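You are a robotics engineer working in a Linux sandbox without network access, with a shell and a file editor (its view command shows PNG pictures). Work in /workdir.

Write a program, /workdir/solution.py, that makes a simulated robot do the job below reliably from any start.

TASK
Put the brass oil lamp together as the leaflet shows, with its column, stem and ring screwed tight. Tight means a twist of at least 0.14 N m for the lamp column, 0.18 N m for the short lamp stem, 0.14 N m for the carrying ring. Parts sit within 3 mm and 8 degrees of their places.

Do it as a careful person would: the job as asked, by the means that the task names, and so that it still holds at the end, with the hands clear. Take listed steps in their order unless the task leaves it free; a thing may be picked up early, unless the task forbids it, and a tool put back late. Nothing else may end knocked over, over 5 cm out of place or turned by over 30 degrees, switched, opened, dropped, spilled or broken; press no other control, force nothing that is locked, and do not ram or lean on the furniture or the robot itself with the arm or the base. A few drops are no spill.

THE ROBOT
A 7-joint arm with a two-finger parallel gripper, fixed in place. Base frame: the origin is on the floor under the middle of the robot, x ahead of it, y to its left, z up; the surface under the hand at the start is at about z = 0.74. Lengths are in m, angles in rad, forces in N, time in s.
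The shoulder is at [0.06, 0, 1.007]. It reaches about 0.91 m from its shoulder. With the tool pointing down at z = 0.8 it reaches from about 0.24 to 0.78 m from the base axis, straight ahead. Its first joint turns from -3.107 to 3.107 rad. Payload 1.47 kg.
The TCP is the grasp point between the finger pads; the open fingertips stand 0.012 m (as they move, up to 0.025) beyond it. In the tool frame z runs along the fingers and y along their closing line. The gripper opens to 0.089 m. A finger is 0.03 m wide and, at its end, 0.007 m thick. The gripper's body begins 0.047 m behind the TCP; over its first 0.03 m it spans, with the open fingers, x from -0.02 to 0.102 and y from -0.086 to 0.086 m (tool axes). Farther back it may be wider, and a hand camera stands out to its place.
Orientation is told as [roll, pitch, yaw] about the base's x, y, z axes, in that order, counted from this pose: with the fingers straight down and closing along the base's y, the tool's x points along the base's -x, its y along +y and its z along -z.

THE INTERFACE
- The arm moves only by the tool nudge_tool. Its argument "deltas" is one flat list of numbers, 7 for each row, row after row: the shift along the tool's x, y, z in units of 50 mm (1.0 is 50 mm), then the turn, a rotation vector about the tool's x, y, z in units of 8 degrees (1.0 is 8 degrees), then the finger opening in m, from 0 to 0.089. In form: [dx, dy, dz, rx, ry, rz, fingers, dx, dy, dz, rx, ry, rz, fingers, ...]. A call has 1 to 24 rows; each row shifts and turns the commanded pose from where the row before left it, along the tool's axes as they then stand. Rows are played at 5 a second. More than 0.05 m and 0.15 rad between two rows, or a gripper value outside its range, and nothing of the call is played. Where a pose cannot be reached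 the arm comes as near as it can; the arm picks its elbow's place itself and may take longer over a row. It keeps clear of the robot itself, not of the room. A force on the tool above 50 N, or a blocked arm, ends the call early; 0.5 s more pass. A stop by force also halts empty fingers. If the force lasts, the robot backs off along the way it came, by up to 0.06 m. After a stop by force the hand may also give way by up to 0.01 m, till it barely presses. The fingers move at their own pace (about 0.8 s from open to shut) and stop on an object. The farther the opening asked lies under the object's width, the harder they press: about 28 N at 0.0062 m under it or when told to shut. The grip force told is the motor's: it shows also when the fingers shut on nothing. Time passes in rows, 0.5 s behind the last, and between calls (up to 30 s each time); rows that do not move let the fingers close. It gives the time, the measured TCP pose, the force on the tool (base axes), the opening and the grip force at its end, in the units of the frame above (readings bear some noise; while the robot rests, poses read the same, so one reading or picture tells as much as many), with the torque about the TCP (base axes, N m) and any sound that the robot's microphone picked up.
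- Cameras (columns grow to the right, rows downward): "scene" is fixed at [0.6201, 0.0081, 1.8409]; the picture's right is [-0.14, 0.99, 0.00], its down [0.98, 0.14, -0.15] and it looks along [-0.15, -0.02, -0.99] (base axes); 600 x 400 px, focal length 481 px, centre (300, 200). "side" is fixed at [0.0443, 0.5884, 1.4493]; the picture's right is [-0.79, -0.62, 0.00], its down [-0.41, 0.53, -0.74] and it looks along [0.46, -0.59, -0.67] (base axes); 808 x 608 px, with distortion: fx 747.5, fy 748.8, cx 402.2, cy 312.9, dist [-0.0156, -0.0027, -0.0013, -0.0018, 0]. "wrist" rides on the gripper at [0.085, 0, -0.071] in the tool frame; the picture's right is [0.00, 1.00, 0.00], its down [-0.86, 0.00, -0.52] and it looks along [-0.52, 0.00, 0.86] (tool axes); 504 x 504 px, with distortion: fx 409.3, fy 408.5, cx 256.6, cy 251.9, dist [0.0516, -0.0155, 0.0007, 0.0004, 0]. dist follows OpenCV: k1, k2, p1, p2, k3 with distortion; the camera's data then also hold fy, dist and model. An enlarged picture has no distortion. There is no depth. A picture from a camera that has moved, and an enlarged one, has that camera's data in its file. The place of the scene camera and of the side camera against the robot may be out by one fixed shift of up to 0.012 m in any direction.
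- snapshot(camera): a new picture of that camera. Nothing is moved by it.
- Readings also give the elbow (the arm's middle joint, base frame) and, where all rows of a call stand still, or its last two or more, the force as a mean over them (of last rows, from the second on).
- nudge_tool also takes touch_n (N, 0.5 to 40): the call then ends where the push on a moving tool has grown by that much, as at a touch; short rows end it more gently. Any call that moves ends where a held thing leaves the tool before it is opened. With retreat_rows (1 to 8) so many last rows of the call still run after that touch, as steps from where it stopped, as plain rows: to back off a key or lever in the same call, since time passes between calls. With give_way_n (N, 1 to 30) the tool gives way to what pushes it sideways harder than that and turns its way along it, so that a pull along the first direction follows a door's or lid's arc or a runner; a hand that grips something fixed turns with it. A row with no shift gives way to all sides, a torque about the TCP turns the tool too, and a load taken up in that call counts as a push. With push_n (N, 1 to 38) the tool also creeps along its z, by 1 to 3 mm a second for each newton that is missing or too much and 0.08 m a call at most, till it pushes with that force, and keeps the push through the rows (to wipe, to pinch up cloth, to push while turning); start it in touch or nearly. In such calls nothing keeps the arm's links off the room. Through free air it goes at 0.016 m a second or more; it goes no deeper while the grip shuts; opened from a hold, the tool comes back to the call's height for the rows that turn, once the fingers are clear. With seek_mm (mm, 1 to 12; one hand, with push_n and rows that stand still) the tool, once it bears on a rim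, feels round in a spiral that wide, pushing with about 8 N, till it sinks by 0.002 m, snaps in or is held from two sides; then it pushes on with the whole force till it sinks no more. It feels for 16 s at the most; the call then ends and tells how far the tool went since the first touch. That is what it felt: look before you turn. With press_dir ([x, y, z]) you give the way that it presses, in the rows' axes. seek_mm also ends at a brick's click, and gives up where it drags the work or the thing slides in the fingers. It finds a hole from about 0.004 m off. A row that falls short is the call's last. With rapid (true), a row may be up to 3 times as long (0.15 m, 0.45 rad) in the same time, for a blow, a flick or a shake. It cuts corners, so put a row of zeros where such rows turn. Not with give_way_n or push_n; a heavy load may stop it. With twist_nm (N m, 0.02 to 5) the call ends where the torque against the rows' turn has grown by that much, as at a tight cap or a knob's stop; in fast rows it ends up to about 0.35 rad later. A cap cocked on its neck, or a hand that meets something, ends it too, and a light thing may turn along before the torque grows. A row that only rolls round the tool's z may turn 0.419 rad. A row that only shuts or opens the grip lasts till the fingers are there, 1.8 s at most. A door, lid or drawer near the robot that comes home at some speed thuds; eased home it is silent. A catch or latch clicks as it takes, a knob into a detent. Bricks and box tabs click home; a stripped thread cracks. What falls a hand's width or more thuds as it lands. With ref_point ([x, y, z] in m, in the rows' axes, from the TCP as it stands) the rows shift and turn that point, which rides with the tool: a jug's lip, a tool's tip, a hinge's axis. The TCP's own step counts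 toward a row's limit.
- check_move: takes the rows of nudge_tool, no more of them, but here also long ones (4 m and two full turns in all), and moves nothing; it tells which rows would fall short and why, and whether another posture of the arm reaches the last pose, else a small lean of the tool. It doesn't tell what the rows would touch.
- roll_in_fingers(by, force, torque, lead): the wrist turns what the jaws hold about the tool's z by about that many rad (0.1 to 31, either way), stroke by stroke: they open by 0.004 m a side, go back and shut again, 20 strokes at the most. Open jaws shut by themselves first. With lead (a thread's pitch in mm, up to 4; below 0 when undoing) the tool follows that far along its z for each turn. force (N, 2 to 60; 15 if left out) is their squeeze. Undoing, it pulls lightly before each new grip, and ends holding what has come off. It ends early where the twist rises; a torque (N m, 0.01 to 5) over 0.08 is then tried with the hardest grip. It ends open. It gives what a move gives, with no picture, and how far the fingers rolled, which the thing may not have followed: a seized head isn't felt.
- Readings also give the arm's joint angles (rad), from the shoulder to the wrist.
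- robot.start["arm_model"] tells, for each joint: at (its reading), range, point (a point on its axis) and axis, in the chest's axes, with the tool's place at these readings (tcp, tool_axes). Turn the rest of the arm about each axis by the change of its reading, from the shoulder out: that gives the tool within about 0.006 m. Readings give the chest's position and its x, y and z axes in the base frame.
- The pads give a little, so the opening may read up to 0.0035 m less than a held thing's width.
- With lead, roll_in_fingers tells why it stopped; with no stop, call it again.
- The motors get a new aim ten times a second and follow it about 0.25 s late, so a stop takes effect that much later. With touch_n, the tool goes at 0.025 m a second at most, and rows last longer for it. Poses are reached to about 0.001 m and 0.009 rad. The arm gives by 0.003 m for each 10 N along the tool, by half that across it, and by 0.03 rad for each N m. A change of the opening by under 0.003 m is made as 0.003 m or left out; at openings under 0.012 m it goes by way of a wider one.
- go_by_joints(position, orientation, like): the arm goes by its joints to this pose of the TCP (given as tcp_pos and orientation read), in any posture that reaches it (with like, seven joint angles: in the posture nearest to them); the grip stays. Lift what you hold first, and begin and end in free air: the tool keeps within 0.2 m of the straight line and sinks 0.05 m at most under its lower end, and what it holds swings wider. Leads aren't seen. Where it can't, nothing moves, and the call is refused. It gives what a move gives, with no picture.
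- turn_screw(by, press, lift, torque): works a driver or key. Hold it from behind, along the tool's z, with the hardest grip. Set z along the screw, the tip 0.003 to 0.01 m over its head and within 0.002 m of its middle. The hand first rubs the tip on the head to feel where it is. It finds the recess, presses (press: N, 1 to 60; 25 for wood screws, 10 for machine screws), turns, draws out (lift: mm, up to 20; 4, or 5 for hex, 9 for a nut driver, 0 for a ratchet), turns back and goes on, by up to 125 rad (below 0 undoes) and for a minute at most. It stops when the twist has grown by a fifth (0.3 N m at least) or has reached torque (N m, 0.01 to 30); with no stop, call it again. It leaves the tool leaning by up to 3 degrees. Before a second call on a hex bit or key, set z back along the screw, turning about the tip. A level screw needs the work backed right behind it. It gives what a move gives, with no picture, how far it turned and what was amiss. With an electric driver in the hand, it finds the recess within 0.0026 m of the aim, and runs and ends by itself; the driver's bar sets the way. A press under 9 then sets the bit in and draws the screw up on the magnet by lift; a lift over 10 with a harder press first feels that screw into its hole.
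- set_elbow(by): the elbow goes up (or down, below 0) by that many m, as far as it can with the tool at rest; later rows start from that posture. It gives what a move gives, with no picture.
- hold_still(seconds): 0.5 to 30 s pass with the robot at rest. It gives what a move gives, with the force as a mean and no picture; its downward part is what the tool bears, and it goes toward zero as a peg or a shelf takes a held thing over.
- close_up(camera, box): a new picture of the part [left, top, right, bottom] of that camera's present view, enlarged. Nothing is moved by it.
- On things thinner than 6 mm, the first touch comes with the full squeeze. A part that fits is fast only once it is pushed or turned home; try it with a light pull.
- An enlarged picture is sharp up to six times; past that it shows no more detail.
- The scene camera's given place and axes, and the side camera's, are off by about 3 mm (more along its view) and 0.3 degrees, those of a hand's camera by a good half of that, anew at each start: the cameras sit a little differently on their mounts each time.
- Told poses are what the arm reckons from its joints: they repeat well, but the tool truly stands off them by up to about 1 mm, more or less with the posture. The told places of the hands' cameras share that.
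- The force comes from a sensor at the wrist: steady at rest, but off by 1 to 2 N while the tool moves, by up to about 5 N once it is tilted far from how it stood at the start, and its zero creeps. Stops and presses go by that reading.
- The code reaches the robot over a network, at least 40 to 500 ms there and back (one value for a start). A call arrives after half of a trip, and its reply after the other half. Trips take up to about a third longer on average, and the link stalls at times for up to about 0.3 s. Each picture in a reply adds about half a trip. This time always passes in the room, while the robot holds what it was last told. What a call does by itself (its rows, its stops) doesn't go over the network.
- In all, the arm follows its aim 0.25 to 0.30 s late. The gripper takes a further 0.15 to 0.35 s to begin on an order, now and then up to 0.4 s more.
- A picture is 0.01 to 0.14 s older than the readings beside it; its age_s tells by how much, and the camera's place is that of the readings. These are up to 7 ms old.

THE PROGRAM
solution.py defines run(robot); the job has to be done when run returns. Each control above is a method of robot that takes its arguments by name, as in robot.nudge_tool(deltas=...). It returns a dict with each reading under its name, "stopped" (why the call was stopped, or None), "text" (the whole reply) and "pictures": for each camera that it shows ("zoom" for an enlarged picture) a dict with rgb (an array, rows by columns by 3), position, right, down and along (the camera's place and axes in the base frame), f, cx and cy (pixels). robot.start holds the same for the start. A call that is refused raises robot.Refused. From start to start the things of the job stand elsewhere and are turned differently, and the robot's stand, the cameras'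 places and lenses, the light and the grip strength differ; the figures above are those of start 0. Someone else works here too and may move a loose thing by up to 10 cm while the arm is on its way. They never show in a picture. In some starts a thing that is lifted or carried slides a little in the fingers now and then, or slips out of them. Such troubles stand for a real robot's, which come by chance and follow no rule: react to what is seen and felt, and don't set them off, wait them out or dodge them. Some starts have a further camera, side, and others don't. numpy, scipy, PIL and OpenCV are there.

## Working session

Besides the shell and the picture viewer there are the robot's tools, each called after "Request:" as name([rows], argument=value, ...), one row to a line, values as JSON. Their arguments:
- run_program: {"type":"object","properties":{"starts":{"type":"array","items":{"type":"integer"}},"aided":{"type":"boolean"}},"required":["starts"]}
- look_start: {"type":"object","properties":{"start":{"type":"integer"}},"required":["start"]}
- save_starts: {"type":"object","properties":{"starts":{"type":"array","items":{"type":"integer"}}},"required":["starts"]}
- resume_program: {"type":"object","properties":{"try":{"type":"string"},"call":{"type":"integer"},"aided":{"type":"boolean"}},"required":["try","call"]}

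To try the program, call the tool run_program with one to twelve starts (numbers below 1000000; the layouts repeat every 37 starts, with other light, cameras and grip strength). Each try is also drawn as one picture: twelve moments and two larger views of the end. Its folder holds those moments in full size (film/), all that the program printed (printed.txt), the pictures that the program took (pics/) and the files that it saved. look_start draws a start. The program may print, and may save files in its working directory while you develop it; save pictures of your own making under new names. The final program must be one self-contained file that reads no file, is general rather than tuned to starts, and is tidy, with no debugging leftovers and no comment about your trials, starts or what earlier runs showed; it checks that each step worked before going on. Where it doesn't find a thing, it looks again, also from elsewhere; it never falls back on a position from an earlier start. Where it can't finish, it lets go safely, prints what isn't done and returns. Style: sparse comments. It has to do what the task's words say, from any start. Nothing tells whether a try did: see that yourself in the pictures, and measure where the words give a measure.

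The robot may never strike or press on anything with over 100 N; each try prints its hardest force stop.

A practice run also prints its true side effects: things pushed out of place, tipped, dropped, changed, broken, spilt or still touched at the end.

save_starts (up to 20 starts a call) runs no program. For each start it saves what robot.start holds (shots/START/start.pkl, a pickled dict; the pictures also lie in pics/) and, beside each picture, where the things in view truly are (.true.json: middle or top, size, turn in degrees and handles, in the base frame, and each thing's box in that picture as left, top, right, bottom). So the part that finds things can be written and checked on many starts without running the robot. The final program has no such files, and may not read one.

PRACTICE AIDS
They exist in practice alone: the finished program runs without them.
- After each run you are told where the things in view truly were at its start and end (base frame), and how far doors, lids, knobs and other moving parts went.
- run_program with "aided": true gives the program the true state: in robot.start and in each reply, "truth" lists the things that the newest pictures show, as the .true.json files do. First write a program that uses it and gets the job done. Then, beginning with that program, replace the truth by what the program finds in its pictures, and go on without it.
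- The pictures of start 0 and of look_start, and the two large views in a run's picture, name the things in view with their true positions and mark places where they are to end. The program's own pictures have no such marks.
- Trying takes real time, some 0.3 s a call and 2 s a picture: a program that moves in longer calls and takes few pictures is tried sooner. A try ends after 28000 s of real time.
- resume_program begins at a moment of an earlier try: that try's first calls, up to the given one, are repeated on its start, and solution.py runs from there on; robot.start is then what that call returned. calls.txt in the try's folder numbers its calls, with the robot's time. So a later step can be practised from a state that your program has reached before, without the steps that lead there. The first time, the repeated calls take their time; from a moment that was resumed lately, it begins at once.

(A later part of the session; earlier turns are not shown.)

```bash
cd /workdir && wc -l src/*.py && cat src/a_geom.py
```

```text
  343 src/a_geom.py
  172 src/b_vision.py
  146 src/c_find.py
  365 src/d_arm.py
  157 src/e_plan.py
  719 src/f_job.py
 1902 total
"""Assembles the brass oil lamp: finds the parts, fits them in the leaflet's order and screws them tight."""
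import contextlib
import itertools

import cv2
import numpy as np
from scipy.spatial import ConvexHull, cKDTree
from scipy.spatial.transform import Rotation

MM = 0.001
DEG = np.pi / 180
TABLE = 0.74
X, Y, Z = np.eye(3)
DOWN = np.diag([-1.0, 1.0, -1.0, 1.0])


class Setback(Exception):
    """A step did not work."""


# ---------------------------------------------------------------- poses

def unit(v):
    v = np.asarray(v, float)
    return v / (np.linalg.norm(v, axis=-1, keepdims=True) + 1e-12)


def pose(R=np.eye(3), p=(0, 0, 0)):
    T = np.eye(4)
    T[:3, :3], T[:3, 3] = R, p
    return T


def shift(p):
    return pose(p=p)


def turn(v):
    return pose(cv2.Rodrigues(np.asarray(v, float))[0])


def rotvec(T):
    return Rotation.from_matrix(T[..., :3, :3]).as_rotvec()


def inverse(T):
    return pose(T[:3, :3].T, -T[:3, :3].T @ T[:3, 3])


def apply(T, points):
    return np.asarray(points) @ T[:3, :3].T + T[:3, 3]


def frame(z, x_hint, p):
    z = unit(z)
    x = unit(x_hint - np.dot(x_hint, z) * z)
    return pose(np.c_[x, np.cross(z, x), z], p)


def about(point, motion):
    return shift(point) @ motion @ shift(-np.asarray(point))


def heading(v):
    return np.arctan2(v[1], v[0])


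def level(angle):
    return np.array([np.cos(angle), np.sin(angle), 0.0])


def slanted(lean, angle):
    """The direction that leans so far from straight down, toward this heading."""
    return np.sin(lean) * level(angle) - np.cos(lean) * Z


def swung(a, b):
    """The least turn that takes direction a to b."""
    axis = np.cross(a, b)
    return turn(unit(axis) * np.arctan2(np.linalg.norm(axis), a @ b))


def wrap(angle, period=2 * np.pi):
    return (angle + period / 2) % period - period / 2


def circle(n):
    return np.arange(n) * 2 * np.pi / n


# ---------------------------------------------------------------- shapes

class Shape:
    """Convex pieces for masks, rays and clearance, and edge samples for fitting. Built in mm."""

    def __init__(self, colour='brass', step=1.0, grain=3.0):
        self.colour, self.step, self.grain = colour, step, grain
        self.pieces, self.samples = [], []

    def edge(self, at, points, tangent, face_a, face_b, sharp):
        R = at[:3, :3].T
        vectors = [np.broadcast_to(v, points.shape) @ R for v in (tangent, face_a, face_b)]
        self.samples.append(np.c_[apply(at, points) * MM, np.hstack(vectors), np.full(len(points), sharp)])

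    def stations(self, a, b):
        n = max(1, int(np.linalg.norm(b - a) / self.step))
        return a + (np.arange(n)[:, None] + 0.5) / n * (b - a)

    def lathe(self, profile, at=np.eye(4), creases=True, solid=True):
        """A body of revolution; the profile (r, z) runs with the solid on its left."""
        def swept(v, angles):
            return np.c_[v[0] * np.cos(angles), v[0] * np.sin(angles), np.full(len(angles), v[1])]

        profile = np.array(profile, float)
        runs = unit(np.diff(profile, axis=0))
        faces = runs[:, ::-1] * [1, -1]
        for i, (a, b) in enumerate(zip(profile, profile[1:])):
            if i:
                angles = circle(int(2 * np.pi * a[0] / self.step) + 4)
                bend = np.arcsin(np.clip(runs[i] @ -faces[i - 1], -1, 1))
                sharp = np.sign(bend) * (1 + (creases and abs(bend) > 0.6))
                self.edge(at, swept(a, angles), swept((1, 0), angles + np.pi / 2),
                          swept(faces[i - 1], angles), swept(faces[i], angles), sharp)
            if b[1] != a[1]:
                angles, half = circle(48), np.pi / 48
                for p in self.stations(a, b):
                    self.edge(at, swept(p, angles), swept(runs[i], angles),
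                              swept(faces[i], angles - half), swept(faces[i], angles + half), 1)
            if solid and b[1] > a[1]:
                angles = circle(12 if max(a[0], b[0]) < 10 else 24)
                self.pieces.append(apply(at, np.r_[swept(a, angles), swept(b, angles)]) * MM)
        return self

    def rod(self, a, b, radius):
        a, b = np.array(a, float), np.array(b, float)
        at = frame(b - a, unit([1, 2, 3]), a)
        return self.lathe([(radius, 0), (radius, np.linalg.norm(b - a))], at)

    def prism(self, outline, low, high, at=np.eye(4), hole=False):
        """An outline (x, y), counter-clockwise, drawn out along z; a hole only has its top rim."""
        corners = np.c_[outline, np.zeros(len(outline))]
        runs = unit(np.roll(corners, -1, 0) - corners)
        faces = np.cross(runs, Z) * (-1 if hole else 1)
        for i, a in enumerate(corners):
            along = self.stations(a, corners[(i + 1) % len(corners)])
            self.edge(at, along + high * Z, runs[i], faces[i], Z, 2)
            if not hole:
                self.edge(at, along + low * Z, runs[i], faces[i], -Z, 2)
                self.edge(at, self.stations(a + low * Z, a + high * Z), Z, faces[i - 1], faces[i], 2)
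        if not hole:
            self.pieces.append(apply(at, np.r_[corners + low * Z, corners + high * Z]) * MM)
        return self

    def box(self, xs, ys, zs, at=np.eye(4), hole=False):
        return self.prism([(xs[0], ys[0]), (xs[1], ys[0]), (xs[1], ys[1]), (xs[0], ys[1])], *zs, at, hole)

    def done(self):
        hulls = [ConvexHull(piece) for piece in self.pieces]
        planes = [np.unique(hull.equations.round(6), axis=0) for hull in hulls]
        self.planes = np.vstack(planes)
        self.firsts = np.cumsum([0] + [len(p) for p in planes[:-1]])
        self.corners = np.vstack(self.pieces)
        self.centre = (self.corners.min(0) + self.corners.max(0)) / 2
        self.radius = np.linalg.norm(self.corners - self.centre, axis=1).max()
        self.samples = np.vstack(self.samples)
        self.samples = np.random.default_rng(0).permutation(self.samples[self.depth(self.samples[:, :3]) < 0.2 * MM])
        points = [self.corners]
        for a, b, c in np.vstack([hull.points[hull.simplices] for hull in hulls]):
            n = int(max(map(np.linalg.norm, (b - a, c - a, c - b))) / (self.grain * MM)) + 1
            i, j = np.tril_indices(n + 1)
            points.append(a + np.outer(i - j, b - a) / n + np.outer(j, c - a) / n)
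        points = np.vstack(points)
        points = points[np.unique(np.round(points / (self.grain * MM)), axis=0, return_index=True)[1]]
        self.points = points[self.depth(points) < 1.0 * MM]
        return self

    def depth(self, points):
        """How deep points lie inside the shape."""
        gaps = points @ self.planes[:, :3].T + self.planes[:, 3]
        return -np.maximum.reduceat(gaps, self.firsts, axis=1).min(1)

    def hides(self, points, eye):
        gaps = points @ self.planes[:, :3].T + self.planes[:, 3] + 0.15 * MM
        slopes = (eye - points) @ self.planes[:, :3].T + 1e-12
        crossings = -gaps / slopes
        enter = np.maximum.reduceat(np.where(slopes < 0, crossings, 0), self.firsts, axis=1)
        leave = np.minimum.reduceat(np.where(slopes > 0, crossings, 1), self.firsts, axis=1)
        return (np.maximum(enter, 0) < np.minimum(leave, 1)).any(1)

    def outline(self, eye):
        """Edge samples facing the eye: points, normals across the line of sight, and which are silhouette."""
        s = self.samples
        sight = eye - s[:, :3]
        a, b = (sight * s[:, 6:9]).sum(1) > 0, (sight * s[:, 9:12]).sum(1) > 0
        rim = (a != b) & (s[:, 12] > 0)
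        keep = rim | (a & b & (abs(s[:, 12]) == 2))
        s, sight, rim = s[keep], unit(sight[keep]), rim[keep]
        across = np.cross(s[:, 3:6], sight)
        keep = np.linalg.norm(across, axis=1) > 0.35
        across = unit(across) * np.sign((across * (s[:, 6:9] + s[:, 9:12])).sum(1))[:, None]
        return s[keep, :3], across[keep], rim[keep]


UPRIGHT = turn(90 * DEG * X)
CUPS = [shift(78 * MM * level(angle)) for angle in circle(4) + 45 * DEG]
SLOTS = [turn(angle * Z) @ shift(66 * MM * X) @ turn(90 * DEG * Z) for angle in circle(2)]


def font_shape():
    s = Shape().lathe([(0, 0), (14, 0), (27, 5), (37, 14.5), (40, 21), (40, 34.3), (36.9, 34.3), (36.9, 30)])
    s.lathe([(8, 12), (8, 34.3), (4.4, 34.3), (4.4, 30)])
    for cup in CUPS:
        u = unit(cup[:3, 3])
        s.rod(34 * u + 12.5 * Z, 58 * u + 9.5 * Z, 6).rod(58 * u + 9.5 * Z, 78 * u + 14 * Z, 6)
        s.lathe([(5.8, 15.3), (8.5, 21.5), (8.5, 36.3), (5.4, 36.3), (5.4, 30)], shift(78 * u))
    for at in (np.eye(4), turn(np.pi * Z)):
        s.box((38, 60), (-4, 4), (19, 22), at).box((60.1, 71.9), (-9.4, 9.4), (15, 36.2), at)
        s.box((63, 69), (-6.5, 6.5), (15, 36.2), at, hole=True)
    s.done()
    reach = np.linalg.norm(s.points[:, :2], axis=1)
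    s.points = s.points[(reach < 8.1 * MM) | (reach > 36 * MM) | (s.points[:, 2] < 15 * MM)]
    return s


def ring_shape():
    s = Shape().lathe([(4.3, 3), (4.3, 0), (10.9, 0), (10.9, 15), (6.8, 20), (0, 20)])
    at = shift(42 * Z) @ UPRIGHT
    section = [(19.8 + 3.8 * np.cos(a), 3.8 * np.sin(a)) for a in np.arange(18) * np.pi / 8]
    s.lathe(section, at, creases=False, solid=False)
    for angle in circle(24):
        ends = [r * level(angle + side) + z * Z for side in (0, np.pi / 12) for r, z in section[:16:2]]
        s.pieces.append(apply(at, ends) * MM)
    return s.done()


def shade_shape():
    half = [(6.4, 30.5), (19, 39), (27, 54), (28, 86), (14, 87)]
    s = Shape(grain=2.0).box((-5.6, 5.6), (-2.7, 2.7), (0, 36))
    s.prism(half + [(0, 95)] + [(-x, z) for x, z in half[::-1]], -0.9, 0.9, UPRIGHT)
    boss = [r * level(a) + z * Z for a in circle(12) for r, z in ((12, 0.9), (12, -0.9), (4, 2.5), (4, -2.5))]
    s.pieces.append(apply(shift(63 * Z) @ UPRIGHT, boss) * MM)
    return s.done()


def block_shape(length, width, height, pegs=()):
    s = Shape('wood', 4.0, 5.0).box((-length / 2, length / 2), (-width / 2, width / 2), (0, height))
    for x in pegs:
        s.rod((x, 0, height), (x, 0, 23), 3.5)
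    return s.done()


def leaflet_shape():
    """Its origin is the middle of its front edge, and x points behind it."""
    s = Shape('paper', 10.0, 10.0).box((0, 3), (-210, 210), (0, 297), turn(27 * DEG * Y) @ shift(1.5 * Z))
    return s.box((10, 193), (-210, 210), (0, 3)).done()


SHAPES = {
    'foot': Shape(step=2.0, grain=5.0).lathe(
        [(0, 0), (74, 0), (74, 5.1), (50, 14), (26, 22), (18, 25.4), (18, 32.1), (3.9, 32.1), (3.9, 43), (2.9, 44),
         (0, 44)]).done(),
    'column': Shape().lathe(
        [(4.3, 3), (4.3, 0), (14.8, 0), (14.8, 15), (10.6, 18), (16.3, 26), (17.3, 32), (13.8, 42), (9.8, 50),
         (15.9, 55), (15.9, 60), (3.8, 60), (3.8, 124.6), (2.8, 125.6), (0, 125.6)]).done(),
    'font': font_shape(),
    'lid': Shape().lathe(
        [(0, 0), (36, 0), (41, 1.5), (41, 2.4), (12, 8.3), (12, 19.3), (11, 20.3), (4.4, 20.3), (4.4, 17)]).done(),
    'stem': Shape().lathe(
        [(4.3, 3), (4.3, 0), (12.35, 0), (12.35, 15), (8.8, 18), (13.35, 26), (11.8, 33), (7.8, 42), (10.9, 46),
         (10.9, 50.1), (3.7, 50.1), (3.7, 61), (2.7, 62), (0, 62)]).done(),
    'ring': ring_shape(),
    'wick holder': Shape('small brass', 0.6, 2.0).lathe(
        [(0, 0), (2.9, 0), (3.9, 1), (3.9, 12), (7.5, 12), (7.5, 24), (3.2, 26.3), (3.2, 35), (2.3, 37), (0, 37)]).done(),
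    'shade': shade_shape(),
    'shade block': block_shape(140, 50, 22),
    'peg board': block_shape(220, 60, 12, (-75, 0, 75)),
    'wick block': block_shape(170, 44, 19),
    'leaflet': leaflet_shape(),
}
ROUND = ('foot', 'column', 'lid', 'stem', 'wick holder')


class Thing:
    def __init__(self, kind, T):
        self.kind, self.shape, self.T = kind, SHAPES[kind], T
        self.fitted = self.tight = self.checked = False

    @property
    def centre(self):
        return apply(self.T, self.shape.centre)

    @property
    def points(self):
        return apply(self.T, self.shape.points)

    @property
    def upright(self):
        return self.T[2, 2] > 0.95

    @property
    def aloft(self):
        return self.centre[2] > TABLE + 0.08


# ---------------------------------------------------------------- the hand's shape

def fingertip(width):
    """How far the fingertips stand beyond the TCP at this opening."""
    return np.interp(width / MM, [0, 15, 30, 50, 70, 89], [24, 25, 24.5, 22.5, 18.5, 12]) * MM


def hand_boxes(width):
    """The hand as boxes (x, y and z limits) in the tool frame; the first four are the fingers."""
    h, t = width / MM / 2, fingertip(width) / MM
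    finger = [(-15, 15, h, h + 7, t - 40, t), (-9, 9, h, h + 13, t - 45, t - 9), (-14, 14, h + 2, h + 18, t - 60, t - 40),
              (-8, 8, h, h + 32, t - 75, t - 55), (-8, 8, h, h + 52, t - 100, t - 64)]
    boxes = [box for a, b, c, d, e, f in finger for box in ((a, b, c, d, e, f), (a, b, -d, -c, e, f))]
    boxes += [(-27, 27, -52, 52, -90, -46), (-40, 40, -53, 53, -180, -80), (-59, -30, -20, 20, -121, -78),
              (71, 111, -16, 16, -102, -61), (30, 82, -12, 12, -132, -83), (-44, 44, -56, 44, -290, -180)]
    return np.array(boxes, float).reshape(-1, 3, 2) * MM


BOX_CORNERS = np.array(list(itertools.product((0, 1), repeat=3)))


def box_corners(boxes):
    return boxes[:, np.arange(3), BOX_CORNERS]


def box_distance(boxes, points, limit=0.03):
    """The least distance of any point from any box, up to a limit; below zero inside one."""
    points = np.ascontiguousarray(points.T)
    for group in (boxes[:10], boxes[10:]):
        if len(group):
            inside = (points > group[..., 0].min(0)[:, None] - limit) & (points < group[..., 1].max(0)[:, None] + limit)
            near = points[:, inside[0] & inside[1] & inside[2]]
            out = np.array([np.maximum(group[:, k, :1] - near[k], near[k] - group[:, k, 1:]) for k in range(3)])
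            most = out.max(0)
            close = most < limit
            limit = (np.linalg.norm(np.maximum(out[:, close], 0), axis=0) + np.minimum(most[close], 0)).min(initial=limit)
    return limit
```

```bash
cd /workdir && cat src/d_arm.py src/e_plan.py
```

```text
# ---------------------------------------------------------------- kinematics and clearance

class Chain:
    """The arm's kinematics, for many postures at once."""

    def __init__(self, start):
        model, chest = start['arm_model'], np.array(start['chest position'])
        self.rest, self.pivots, self.axes = np.array(model['at']), chest + model['point'], unit(model['axis'])
        self.low, self.high = (np.array(model['range']) + [0.12, -0.12]).T
        self.tool = pose(Rotation.from_matrix(np.transpose(model['tool_axes'])).as_matrix(), chest + model['tcp'])
        self.cross = np.array([np.cross(np.eye(3), axis) for axis in self.axes])
        self.shoulder = self.pivots[0]

    def forward(self, Q):
        Q = np.atleast_2d(Q) - self.rest
        R, t = np.eye(3), np.zeros((len(Q), 3))
        axes, pivots = np.empty((2, len(Q), 7, 3))
        for i, K in enumerate(self.cross):
            axes[:, i], pivots[:, i] = R @ self.axes[i], R @ self.pivots[i] + t
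            R = R @ (np.eye(3) + np.sin(Q[:, i, None, None]) * K + (1 - np.cos(Q[:, i, None, None])) * (K @ K))
            t = pivots[:, i] - R @ self.pivots[i]
        T = np.tile(np.eye(4), (len(Q), 1, 1))
        T[:, :3, :3], T[:, :3, 3] = R @ self.tool[:3, :3], R @ self.tool[:3, 3] + t
        return T, axes, pivots

    def solve(self, goals, Q, steps=30):
        """Postures near Q for these poses, and which of them get there."""
        goals, Q = np.asarray(goals), np.array(Q, float)
        error, live = np.ones(len(Q)), np.arange(len(Q))
        for _ in range(steps):
            T, axes, pivots = self.forward(Q[live])
            miss = np.c_[goals[live, :3, 3] - T[:, :3, 3],
                         0.3 * rotvec(goals[live, :3, :3] @ T[:, :3, :3].transpose(0, 2, 1))]
            error[live] = np.linalg.norm(miss, axis=1)
            free = np.where((Q[live] <= self.low) | (Q[live] >= self.high), 0.2, 1.0)
            J = np.concatenate([np.cross(axes, T[:, None, :3, 3] - pivots), 0.3 * axes], 2) * free[..., None]
            d = (J @ np.linalg.solve(J.transpose(0, 2, 1) @ J + 4e-4 * np.eye(6), miss[..., None]))[..., 0] * free
            Q[live] = np.clip(Q[live] + d / np.maximum(1, abs(d).max(1, keepdims=True) / 0.45), self.low, self.high)
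            live = live[error[live] > 0.3 * MM]
            if not len(live):
                break
        return Q, error < 1.0 * MM

    def strain(self, Q):
        stretched, folded = np.maximum(1.0 - Q[:, 3], 0), np.maximum(Q[:, 3] - 2.55, 0)
        limits = np.maximum(0.3 - np.minimum(Q - self.low, self.high - Q), 0).sum(1)
        bent_back = 1 - ramp(Q[:, 5], 0, 0.45)
        return 0.7 * abs(Q[:, 2]) + 0.25 * abs(Q[:, 4]) + 4 * stretched + 3 * folded + 4 * limits + bent_back

    def near_enough(self, goals):
        out = goals[:, :3, 3] - 0.247 * goals[:, :3, 2] - self.shoulder
        along = (out * goals[:, :3, 2]).sum(1)
        return np.hypot(along, np.sqrt(np.maximum((out * out).sum(1) - along ** 2, 0)) - 0.076) < 0.645

    def postures(self, goals):
        """The easiest posture for each pose and its cost, which is infinite out of reach."""
        goals = np.asarray(goals)
        best, cost = np.zeros((len(goals), 7)), np.full(len(goals), np.inf)
        near = np.flatnonzero(self.near_enough(goals))
        if len(near):
            seeds = np.array([(0, 0.3, 0, 1.8, q5, q6, 0) for q5, q6 in ((0, 1.2), (1.3, 1.2), (-1.3, 1.2), (0, -0.6))])
            wanted, Q = np.repeat(goals[near], len(seeds), 0), np.tile(seeds, (len(near), 1))
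            Q[:, 0] = heading((wanted[:, :3, 3] - 0.2 * wanted[:, :3, 2] - self.shoulder).T)
            gap = self.forward(Q)[0][:, :3, :3].transpose(0, 2, 1) @ wanted[:, :3, :3]
            Q[:, 6] = np.arctan2(gap[:, 1, 0] - gap[:, 0, 1], gap[:, 0, 0] + gap[:, 1, 1])
            Q, reached = self.solve(wanted, Q)
            costs = np.where(reached & (Q[:, 3] > 0.55), self.strain(Q), np.inf).reshape(len(near), -1)
            best[near] = Q.reshape(len(near), -1, 7)[np.arange(len(near)), costs.argmin(1)]
            cost[near] = costs.min(1)
        return best, cost

    def links(self, Q):
        """Centres of balls, 0.06 m in radius, that cover the arm from the elbow to the wrist."""
        pivots = self.forward(Q)[2]
        share = np.linspace(0, 1, 7)[:, None]
        return np.concatenate([pivots[:, 2:3], pivots[:, 3:4] * (1 - share) + pivots[:, 4:5] * share], 1)


def post(x, y, radius, top):
    return np.array([(x + radius * np.cos(a), y + radius * np.sin(a), z)
                     for a in circle(16) for z in np.arange(TABLE, top, 0.025)])


STAND = np.r_[post(0.06, 0, 0.08, 1.09), post(-0.10, 0.17, 0.028, 1.5)]


class Obstacles:
    """The table, the robot's own stand, these things, and the wall behind the leaflet."""

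    def __init__(self, things):
        self.points = np.vstack([STAND] + [thing.points for thing in things])
        self.columns, self.tree = self.points.T.copy(), cKDTree(self.points)
        self.walls = [(t.T[:3, 0], max(0.88, t.T[:3, 0] @ t.T[:3, 3] + 0.17)) for t in things if t.kind == 'leaflet']

    def room_gap(self, points):
        return min([points[:, 2].min() - TABLE] + [far - (points @ back).max() for back, far in self.walls])

    def hand_gap(self, T, boxes, limit=0.01):
        corners = apply(T, box_corners(boxes).reshape(-1, 3))
        inside = (self.columns > corners.min(0)[:, None] - limit) & (self.columns < corners.max(0)[:, None] + limit)
        near = apply(inverse(T), self.points[inside[0] & inside[1] & inside[2]])
        corners[:32, 2] += 1.5 * MM  # the fingers may come that much nearer to the table
        return min(self.room_gap(corners), box_distance(boxes, near, limit))

    def gap(self, points, limit=0.02):
        return min(limit, self.room_gap(points), self.tree.query(points, distance_upper_bound=limit)[0].min())

    def arm_gap(self, links):
        return self.gap(links.reshape(-1, 3), 0.15) - 0.06


# ---------------------------------------------------------------- moving

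OPEN = 0.089
ROOMY = 0.03
HAND_CAMERA = np.array([0.085, 0, -0.071])
SWIVELS = np.outer([-1.4, -0.7, 0.7, 1.4], [-0.6, 0, 1, 0, -0.5, 0, 0])


def tool_pose(reply):
    return pose(Rotation.from_euler('xyz', reply['orientation']).as_matrix(), reply['tcp_pos']) @ DOWN


def camera_pose(shot):
    return frame(shot['along'], np.asarray(shot['right']), shot['position'])


class Arm:
    def __init__(self, robot, things):
        self.robot, self.things, self.cameras = robot, things, robot.start['pictures']
        self.reply, self.T = robot.start, tool_pose(robot.start)
        self.chain = Chain(robot.start)
        self.opening = min(self.width, OPEN)
        self.held, self.hold, self.held_width = None, None, 0.0
        told = camera_pose(self.cameras['wrist'])
        self.mount = pose((inverse(self.T) @ told)[:3, :3], HAND_CAMERA)
        self.offsets = [told[:3, 3] - apply(self.T, HAND_CAMERA)]
        self.lens = np.eye(4)
        self.shunned = []

    @property
    def q(self):
        return np.array(self.reply['joint angles'])

    @property
    def width(self):
        return self.reply['grip_width']

    def note(self, reply):
        self.reply, self.T = reply, tool_pose(reply)
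        if reply['stopped']: trace('stopped:', reply['stopped'][:90], reply['ft_force'], reply['wrist_torque'])  #DBG
        if 'sound' in reply['text'] or 'heard' in reply['text']: trace('SOUND', reply['text'][-400:])  #DBG
        if self.held:
            self.held.T = self.T @ self.hold
            if self.width < self.held_width - 6 * MM or 'left the' in (reply['stopped'] or ''):
                trace('DROP', reply['text'])  #DBG
                kind = self.held.kind
                self.things.remove(self.held)
                self.held = None
                raise Setback(f'the {kind} slipped out of the fingers')
        return reply['stopped']

    def obstacles(self, *left_out):
        return Obstacles([t for t in self.things if t is not self.held and t not in left_out])

    def play(self, rows, **options):
        """Plays rows (shift in m, turn in rad); gives why they were stopped, if they were."""
        rows = [[*np.divide(row[:3], 0.05), *np.divide(row[3:], 8 * DEG), self.opening] for row in rows]
        for part in np.array_split(np.array(rows), (len(rows) + 23) // 24):
            stopped = self.note(self.robot.nudge_tool(deltas=part.ravel().tolist(), **options))
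            if stopped:
                return stopped
        return None

    def move(self, goal, step=0.02, rest=1, **options):
        start = self.T
        way, spin = goal[:3, 3] - start[:3, 3], rotvec(inverse(start) @ goal)
        n = int(max(np.linalg.norm(way) / step, np.linalg.norm(spin) / 0.1)) + 1
        rows = [np.r_[way @ (start @ turn(spin * i / n))[:3, :3], spin] / n for i in range(n)]
        return self.play(rows + [np.zeros(6)] * rest, **options)

    def slide(self, way, **options):
        return self.move(shift(way) @ self.T, **options)

    def fingers(self, opening):
        self.opening = float(np.clip(opening, 0, OPEN))
        self.play([np.zeros(6)] * 2)

    def gaps(self, Q, obstacles):
        """Yields the tool's place and the least clearance in each posture."""
        boxes = hand_boxes(self.width)
        load = apply(self.hold, self.held.shape.points[::3]) if self.held else None
        for T, links in zip(self.chain.forward(Q)[0], self.chain.links(Q)):
            gap = min(obstacles.hand_gap(T, boxes, ROOMY), obstacles.arm_gap(links))
            yield T[:3, 3], gap if load is None else min(gap, obstacles.gap(apply(T, load), ROOMY))

    def stages(self, a, b):
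        coarse = self.chain.forward(np.linspace(a, b, 12))[0] @ np.array([[0, 0, 0.06, 1], [0.11, 0, -0.08, 1]]).T
        return np.linspace(a, b, int(np.linalg.norm(np.diff(coarse, axis=0), axis=1).sum(0).max() / 0.015) + 2)

    def route(self, goal):
        """Postures that lead to the goal: straight, over the top, or by a random search from both ends."""
        obstacles, start, lift = self.obstacles(), self.q, -np.eye(7)[1]
        ends = list(self.gaps([start, goal], obstacles))

        def free(*stops, room=ROOMY):
            return all(gap >= min(room, *(least - 2 * MM + 5 * room * np.linalg.norm(place - end) for end, least in ends))
                       for a, b in zip(stops, stops[1:]) for place, gap in self.gaps(self.stages(a, b), obstacles))

        routes = [[]]
        for height in (0.12, 0.25, 0.45, 0.7):
            routes += [[(start + goal) / 2 + height * lift], [start + height * lift, goal + height * lift]]
        for vias in routes:
            if free(start, *vias, goal):
                return [*vias, goal]
        trees, rng = ([[start]], [[goal]]), np.random.default_rng(len(self.shunned))
        for i in range(1500):
            grown, other, room = trees[i % 2], trees[1 - i % 2], ROOMY * (1 - i / 2500)
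            path = grown[int(len(grown) * rng.random() ** 2)]
            step = rng.normal(0, 1, 7) * [1, 1, 0.3, 1.5, 1, 1.5, 1.5] + lift
            q = np.clip(path[-1] + step * rng.choice([0.07, 0.15, 0.3]), self.chain.low, self.chain.high)
            if len(path) < 4 and q[3] > 0.6 and free(path[-1], q, room=room):
                grown.append(path + [q])
                for branch in sorted(other, key=lambda branch: abs(branch[-1] - q).sum() + 0.5 * len(branch))[:2]:
                    if free(q, branch[-1], room=room):
                        stops = grown[-1] + branch[::-1]
                        return stops[::-1 if i % 2 else 1][1:]
        raise Setback('there is no free way for the arm')

    def swing(self, q, T=None, splits=2):
        """Goes by the joints, in stretches so short that the tool keeps near a straight line."""
        path = self.chain.forward(np.linspace(self.q, q, 15))[0][:, :3, 3]
        bow = np.linalg.norm(path - np.linspace(path[0], path[-1], 15), axis=1).max()
        if bow < 0.15 and path[:, 2].min() > min(path[0, 2], path[-1, 2]) - 0.035:
            goal = self.chain.forward(q)[0][0] if T is None else T
            angles = Rotation.from_matrix((goal @ DOWN)[:3, :3]).as_euler('xyz')
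            try:
                reply = self.robot.go_by_joints(position=goal[:3, 3].tolist(), orientation=angles.tolist(),
                                                like=q.tolist())
                if self.note(reply):
                    raise Setback(f'the arm was stopped on its way: {reply["stopped"]}')
                if abs(self.q - q).max() > 0.3: trace('NOTE posture', self.q, q)  #DBG
                return
            except self.robot.Refused as refusal:
                trace('NOTE refused', self.q, q, splits)  #DBG
                if not splits:
                    raise Setback(f'the arm refused a move: {refusal}')
                splits -= 1
        self.swing((self.q + q) / 2, None, splits)
        self.swing(q, T, splits)

    def travel(self, q, T=None):
        self.shunned.append(q)
        for via in self.route(q)[:-1]:
            self.swing(via)
        self.swing(q, T)
        self.shunned.pop()

    def reachable(self, goals, costs, obstacles, margin=0.02, batch=120):
        """Yields cost, index and posture of the poses that the arm reaches with its links clear, the cheapest first."""
        goals, costs = np.asarray(goals), np.asarray(costs, float)
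        order = [i for i in np.argsort(costs, kind='stable') if np.isfinite(costs[i])]
        order = np.array(order, int)[self.chain.near_enough(goals[order])]
        waiting = []

        def queue(chosen, Q, strain, swivelled):
            total = costs[chosen] + strain + 0.08 * abs(Q - self.q).sum(1)
            total += sum(1.5 * (abs(Q - q)[:, :6].max(1) < 0.4) for q in self.shunned)
            waiting.extend((*entry, swivelled) for entry in zip(total, chosen, Q) if np.isfinite(entry[0]))
            waiting.sort(key=lambda entry: entry[0])

        for first in range(0, len(order), batch):
            chosen = order[first:first + batch]
            queue(chosen, *self.chain.postures(goals[chosen]), False)
            bound = costs[order[first + batch]] + 0.6 if first + batch < len(order) else np.inf
            while waiting and waiting[0][0] <= bound:
                cost, i, q, swivelled = waiting.pop(0)
                gap = obstacles.arm_gap(self.chain.links(q))
                if gap >= margin:
                    yield cost, i, q
                elif gap > -0.03 and not swivelled:
                    Q, reached = self.chain.solve([goals[i]] * len(SWIVELS), q + SWIVELS)
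                    queue([i] * len(Q), Q, np.where(reached, self.chain.strain(Q) + 0.8, np.inf), True)

    def follows(self, q, goals):
        """Whether the arm gets to all these poses from about this posture."""
        Q, reached = self.chain.solve(goals, [q] * len(goals), 15)
        return reached.all() and Q[:, 3].min() > 0.5 and abs(Q - q).max() < 0.9

    def go_near(self, q, T):
        """Travels to a pose, in a posture like this one."""
        Q, reached = self.chain.solve([T], [q])
        if not reached[0]:
            raise Setback('a pose is out of reach')
        self.travel(Q[0], T)

    def go_to_one(self, goals, costs, margin=0.025, test=None):
        """Travels to the best of these poses that is free."""
        obstacles, tries = self.obstacles(), 0
        for _, i, q in self.reachable(goals, costs, obstacles, margin):
            if next(self.gaps([q], obstacles))[1] >= margin and (test is None or test(goals[i])):
                try:
                    self.travel(q, goals[i])
                    return i
                except Setback:
                    tries += 1
                    if tries > 4:
                        raise
        raise Setback('no free pose in reach')

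    def shoot(self, camera, box):
        shot = self.robot.close_up(camera=camera, box=[int(v) for v in box])['pictures']['zoom']
        return Picture(shot['rgb'], camera_pose(shot), shot['f'], shot['cx'], shot['cy'])

    def picture(self, point=None, radius=None):
        """A picture from the hand, enlarged to this radius round the point."""
        camera = self.cameras['wrist']
        size = min(camera['rgb'].shape[:2])
        corner, side = np.zeros(2), size
        if point is not None:
            v = apply(inverse(self.T @ self.mount), point)
            side = int(np.clip(2 * camera['f'] * radius / max(v[2], 0.05), size / 5, size))
            middle = [camera['cx'], camera['cy']] + camera['f'] * v[:2] / max(v[2], 0.05)
            corner = np.clip(middle - side / 2, 0, size - side).astype(int)
        pic = self.shoot('wrist', [*corner, *(corner + side)])
        self.offsets.append(pic.eye - apply(self.T, HAND_CAMERA))
        told = shift(-np.median(self.offsets, axis=0)) @ pic.C
        pic.C, self.T = told @ self.lens, told @ inverse(self.mount)
        pic.tool = self.T  #DBG
        if self.held:
            self.held.T, pic.cluttered = self.T @ self.hold, True
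        boxes = hand_boxes(self.width + 1.5 * MM * bool(self.held))
        pic.blank(box_corners(boxes[:8]), self.T, int(0.008 * pic.f) + 1)
        return pic

    def scene_pictures(self):
        """The scene camera's view in four enlarged parts, with the arm left blank."""
        h, w = self.cameras['scene']['rgb'].shape[:2]
        pics = [self.shoot('scene', np.r_[corner, corner + 1] * [w, h, w, h] / 2) for corner in BOX_CORNERS[:4, 1:]]
        for pic in pics:
            blank_arm(pic, self.chain, self.q, self.T)
        return pics

    def look(self, point, distance, sights=(-Z,), test=None):
        """Brings the hand's camera to look at a point, as nearly along one of these directions as it can."""
        goals, costs = [], []
        directions = [-Z] + [slanted(a, b) for a in np.array([15, 30, 45, 60]) * DEG for b in circle(12)]
        for direction, roll, nearer in itertools.product(directions, circle(12), (1.0, 0.8)):
            eye = frame(direction, level(roll), point - direction * distance * nearer)
            goals.append(eye @ inverse(self.mount))
            costs.append(2.5 * np.arccos(np.clip(np.max(sights @ direction), -1, 1)) + 3 * (1 - nearer))
        try:
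            self.go_to_one(goals, costs, test=test)
        except Setback:
            self.go_to_one(goals, costs, margin=0.015)


def blank_arm(pic, chain, q, T):
    pivots = chain.forward(q)[2][0]
    joints = [pivots[0] - 0.27 * Z, pivots[0], pivots[2], pivots[3], pivots[4], apply(T, -0.25 * Z)]
    ball = unit([v for v in itertools.product((-1, 0, 1), repeat=3) if any(v)])
    pic.blank([np.r_[a + r * ball, b + r * ball] for a, b, r in zip(joints, joints[1:], (0.08, 0.1, 0.1, 0.11, 0.08))])
    pic.blank(box_corners(hand_boxes(OPEN) + [-0.012, 0.012]), T)


# ---------------------------------------------------------------- choosing grasps

# For each part: the middle of a grip (its y is the closing line), its width, its number of turns about z, its price.
SIDEWAYS = turn(90 * DEG * X)
GRIPS = {
    'foot': [(shift(29 * MM * Z), 36, 24, 0)],
    'column': [(shift(32 * MM * Z), 35, 36, 0)],
    'font': [(shift(28 * MM * Z), 80, 2, 0), (shift(27 * MM * Z), 16, 24, 0.3)],
    'lid': [(shift(17 * MM * Z), 24, 24, 0)],
    'stem': [(shift(26 * MM * Z), 27, 36, 0), (shift(31 * MM * Z) @ SIDEWAYS, 62, 2, 2)],
    'ring': [(shift(42 * MM * Z) @ SIDEWAYS @ turn(90 * DEG * Z), 47.5, 2, 0),
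             (shift(42 * MM * Z) @ SIDEWAYS, 47.5, 12, 2), (shift(33 * MM * Z) @ SIDEWAYS, 66, 2, 2)],
    'wick holder': [(shift(20.5 * MM * Z), 15, 24, 0)],
    'shade': [(shift(78 * MM * Z) @ turn(90 * DEG * Z), 56, 2, 0), (shift(82 * MM * Z), 2, 2, 3)],
}
# Where on the pad the middle of the grip lies: across it, and behind the tip.
PAD_PLACES = [*itertools.product((0, -4, 4, -8, 8, -11, 11), (3.5, 5, 6.5, 8, 11, 14)),
              (-12.5, 2.5), (12.5, 2.5), (0, 1.5), (-14, 1), (14, 1)]
PAD_PLACES = sorted(((x * MM, d * MM, 8 / min(d, 15 - abs(x)) - 0.7) for x, d in PAD_PLACES),
                    key=lambda place: place[2] + 20 * abs(place[0]))
BACK_OFF = 0.05


class Grasp:
    """G is the tool's pose in the part's frame."""

    def __init__(self, G, width, opening):
        self.G, self.width, self.opening = G, width, opening
        self.shut, self.open = hand_boxes(width), hand_boxes(opening)

    def suits(self, thing):
        points = apply(inverse(self.G), thing.shape.points)
        checks = [(self.shut[:4], 0, -0.4), (self.shut[4:], 0, 1.5)] + [(self.open, d, 2) for d in (0, 0.012, 0.025)]
        return all(box_distance(boxes, points + back * Z, 3 * MM) > least * MM for boxes, back, least in checks)

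    def gap(self, T, obstacles, enough):
        """The clearance of the hand as it shuts at T, and on its way there or back."""
        gap = obstacles.hand_gap(T, self.shut)
        for back in (0, 0.012, 0.03, BACK_OFF):
            if gap >= enough:
                gap = min(gap, obstacles.hand_gap(T @ shift(-back * Z), self.open))
        return gap


def tightness(gap):
    return 150 * max(0.007 - gap, 0)


def lean(T):
    return np.arccos(np.clip(-T[..., 2, 2], -1, 1))


def grasps(arm, thing, obstacles):
    """Yields the ways to take a thing, the easiest first: cost, and grasps that differ only on the pads."""
    ways = []
    for middle, width, spins, price in GRIPS[thing.kind]:
        for spin, pitch in itertools.product(circle(spins), circle(36)):
            G = middle @ turn(spin * Z) @ turn(pitch * Y) @ DOWN
            T = thing.T @ G
            if lean(T) < 63 * DEG and abs(T[2, 1]) < 0.45:
                ways.append((G, width * MM, price + 0.6 * lean(T) + 4 * abs(T[2, 1])))
                if price > 1 and 0.04 < abs(T[2, 1]) < 0.2:
                    lower_pad = apply(T, -np.sign(T[2, 1]) * width / 2 * MM * Y)
                    levelled = about(lower_pad, swung(T[:3, 1], unit(T[:3, 1] * [1, 1, 0]))) @ T
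                    ways.append((inverse(thing.T) @ levelled, width * MM, ways[-1][2] + 0.2))
    if not ways:
        return
    goals = [thing.T @ G @ shift(-0.02 * Z) for G, _, _ in ways]
    for cost, i, q in arm.reachable(goals, [way[2] for way in ways], obstacles):
        G, width, _ = ways[i]
        found = []
        for (x, depth, price), spare in itertools.product(PAD_PLACES, (0.015, 0.008)):
            if len(found) > 7 or (found and found[-1][1].pad == (x, depth)):
                continue
            shifted = G @ shift((-x, 0, depth - fingertip(width)))
            if apply(thing.T @ shifted, box_corners(hand_boxes(width)[:2]))[..., 2].min() < TABLE + 1.0 * MM:
                continue
            grasp = Grasp(shifted, width, min(width + spare, OPEN))
            gap = grasp.gap(thing.T @ grasp.G, obstacles, 2.5 * MM)
            if gap >= 2.5 * MM and grasp.suits(thing):
                grasp.pad, grasp.q = (x, depth), q
                found.append((price + tightness(gap + 2 * MM) + 40 * (0.015 - spare), grasp))
        if found:
            yield cost, found


def grasp_cost(arm, thing, obstacles):
    return min([cost + min(price for price, _ in choices)
                for cost, choices in itertools.islice(grasps(arm, thing, obstacles), 6)], default=np.inf)


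class Seat:
    """Where a part is let go (T); how far above that it first meets what takes it, and how far it may fall."""

    def __init__(self, T, entry, fall=0.0, price=0.0):
        self.T, self.entry, self.fall, self.price = T, entry, fall, price

    def above(self, height):
        return shift(height * Z) @ self.T


HOVER = 0.012
STANDOFF = 0.04


def best_placing(arm, choices, seats, obstacles, limit=np.inf):
    """The cheapest way to bring the thing to one of the seats with one of these grasps: cost, grasp, seat."""
    goals = np.array([seat.above(seat.entry) @ choices[0][1].G for seat in seats])
    prices = np.where(lean(goals) < 100 * DEG, [seat.price for seat in seats] + 0.5 * lean(goals), np.inf)
    best = (limit, None, None)
    for cost, i, q in arm.reachable(goals, prices, obstacles, 0.02 + seats[0].entry / 2):
        seat = seats[i]
        if cost + min(price for price, _ in choices) >= best[0]:
            break
        for price, grasp in choices:
            if cost + price >= best[0]:
                continue
            low = seat.above(seat.fall) @ grasp.G
            gap = grasp.gap(low, obstacles, 1.5 * MM)
            for height in np.arange(0.012, seat.entry + STANDOFF, 0.012):
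                if gap >= 1.5 * MM:
                    gap = min(gap, obstacles.hand_gap(shift(height * Z) @ low, grasp.shut))
            ends = [low, seat.above(seat.entry + STANDOFF) @ grasp.G, low @ shift(-BACK_OFF * Z)]
            if gap >= 1.5 * MM and cost + price + tightness(gap) < best[0] and arm.follows(q, ends):
                best = (cost + price + tightness(gap), grasp, seat)
                seat.q = q
    return best


def plan(arm, thing, seats, tried=()):
    """A grasp that brings the thing to one of the seats, or None. Grasps like those tried before cost more."""
    obstacles = arm.obstacles(thing)
    best, weighed, rivals = (np.inf, None, None), {}, 0
    for cost, choices in itertools.islice(grasps(arm, thing, obstacles), 150 if seats else 0):
        if cost + 0.8 > best[0] or rivals > 12:
            break
        rivals += best[1] is not None
        first = choices[0][1]
        T = thing.T @ first.G
        cost += sum(1.5 * (np.linalg.norm(rotvec(inverse(T) @ old)) < 0.3) for old in tried)
        if not arm.follows(first.q, [T, T @ shift(-BACK_OFF * Z), shift(0.04 * Z) @ T]):
            continue
        fresh = []
        for price, grasp in choices:
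            key = (grasp.opening, *np.round(grasp.G[2 if thing.kind in ROUND else slice(3)], 3).ravel())
            if cost + price < weighed.get(key, np.inf):
                weighed[key] = cost + price
                fresh.append((price, grasp))
        if fresh:
            price, grasp, seat = best_placing(arm, fresh, seats, obstacles, best[0] - cost)
            if grasp:
                best = (cost + price, grasp, seat)
    trace('plan', thing.kind, best[0], rivals)  #DBG
    if best[1]: best[1].seat = best[2]  #DBG
    return best[1]
```

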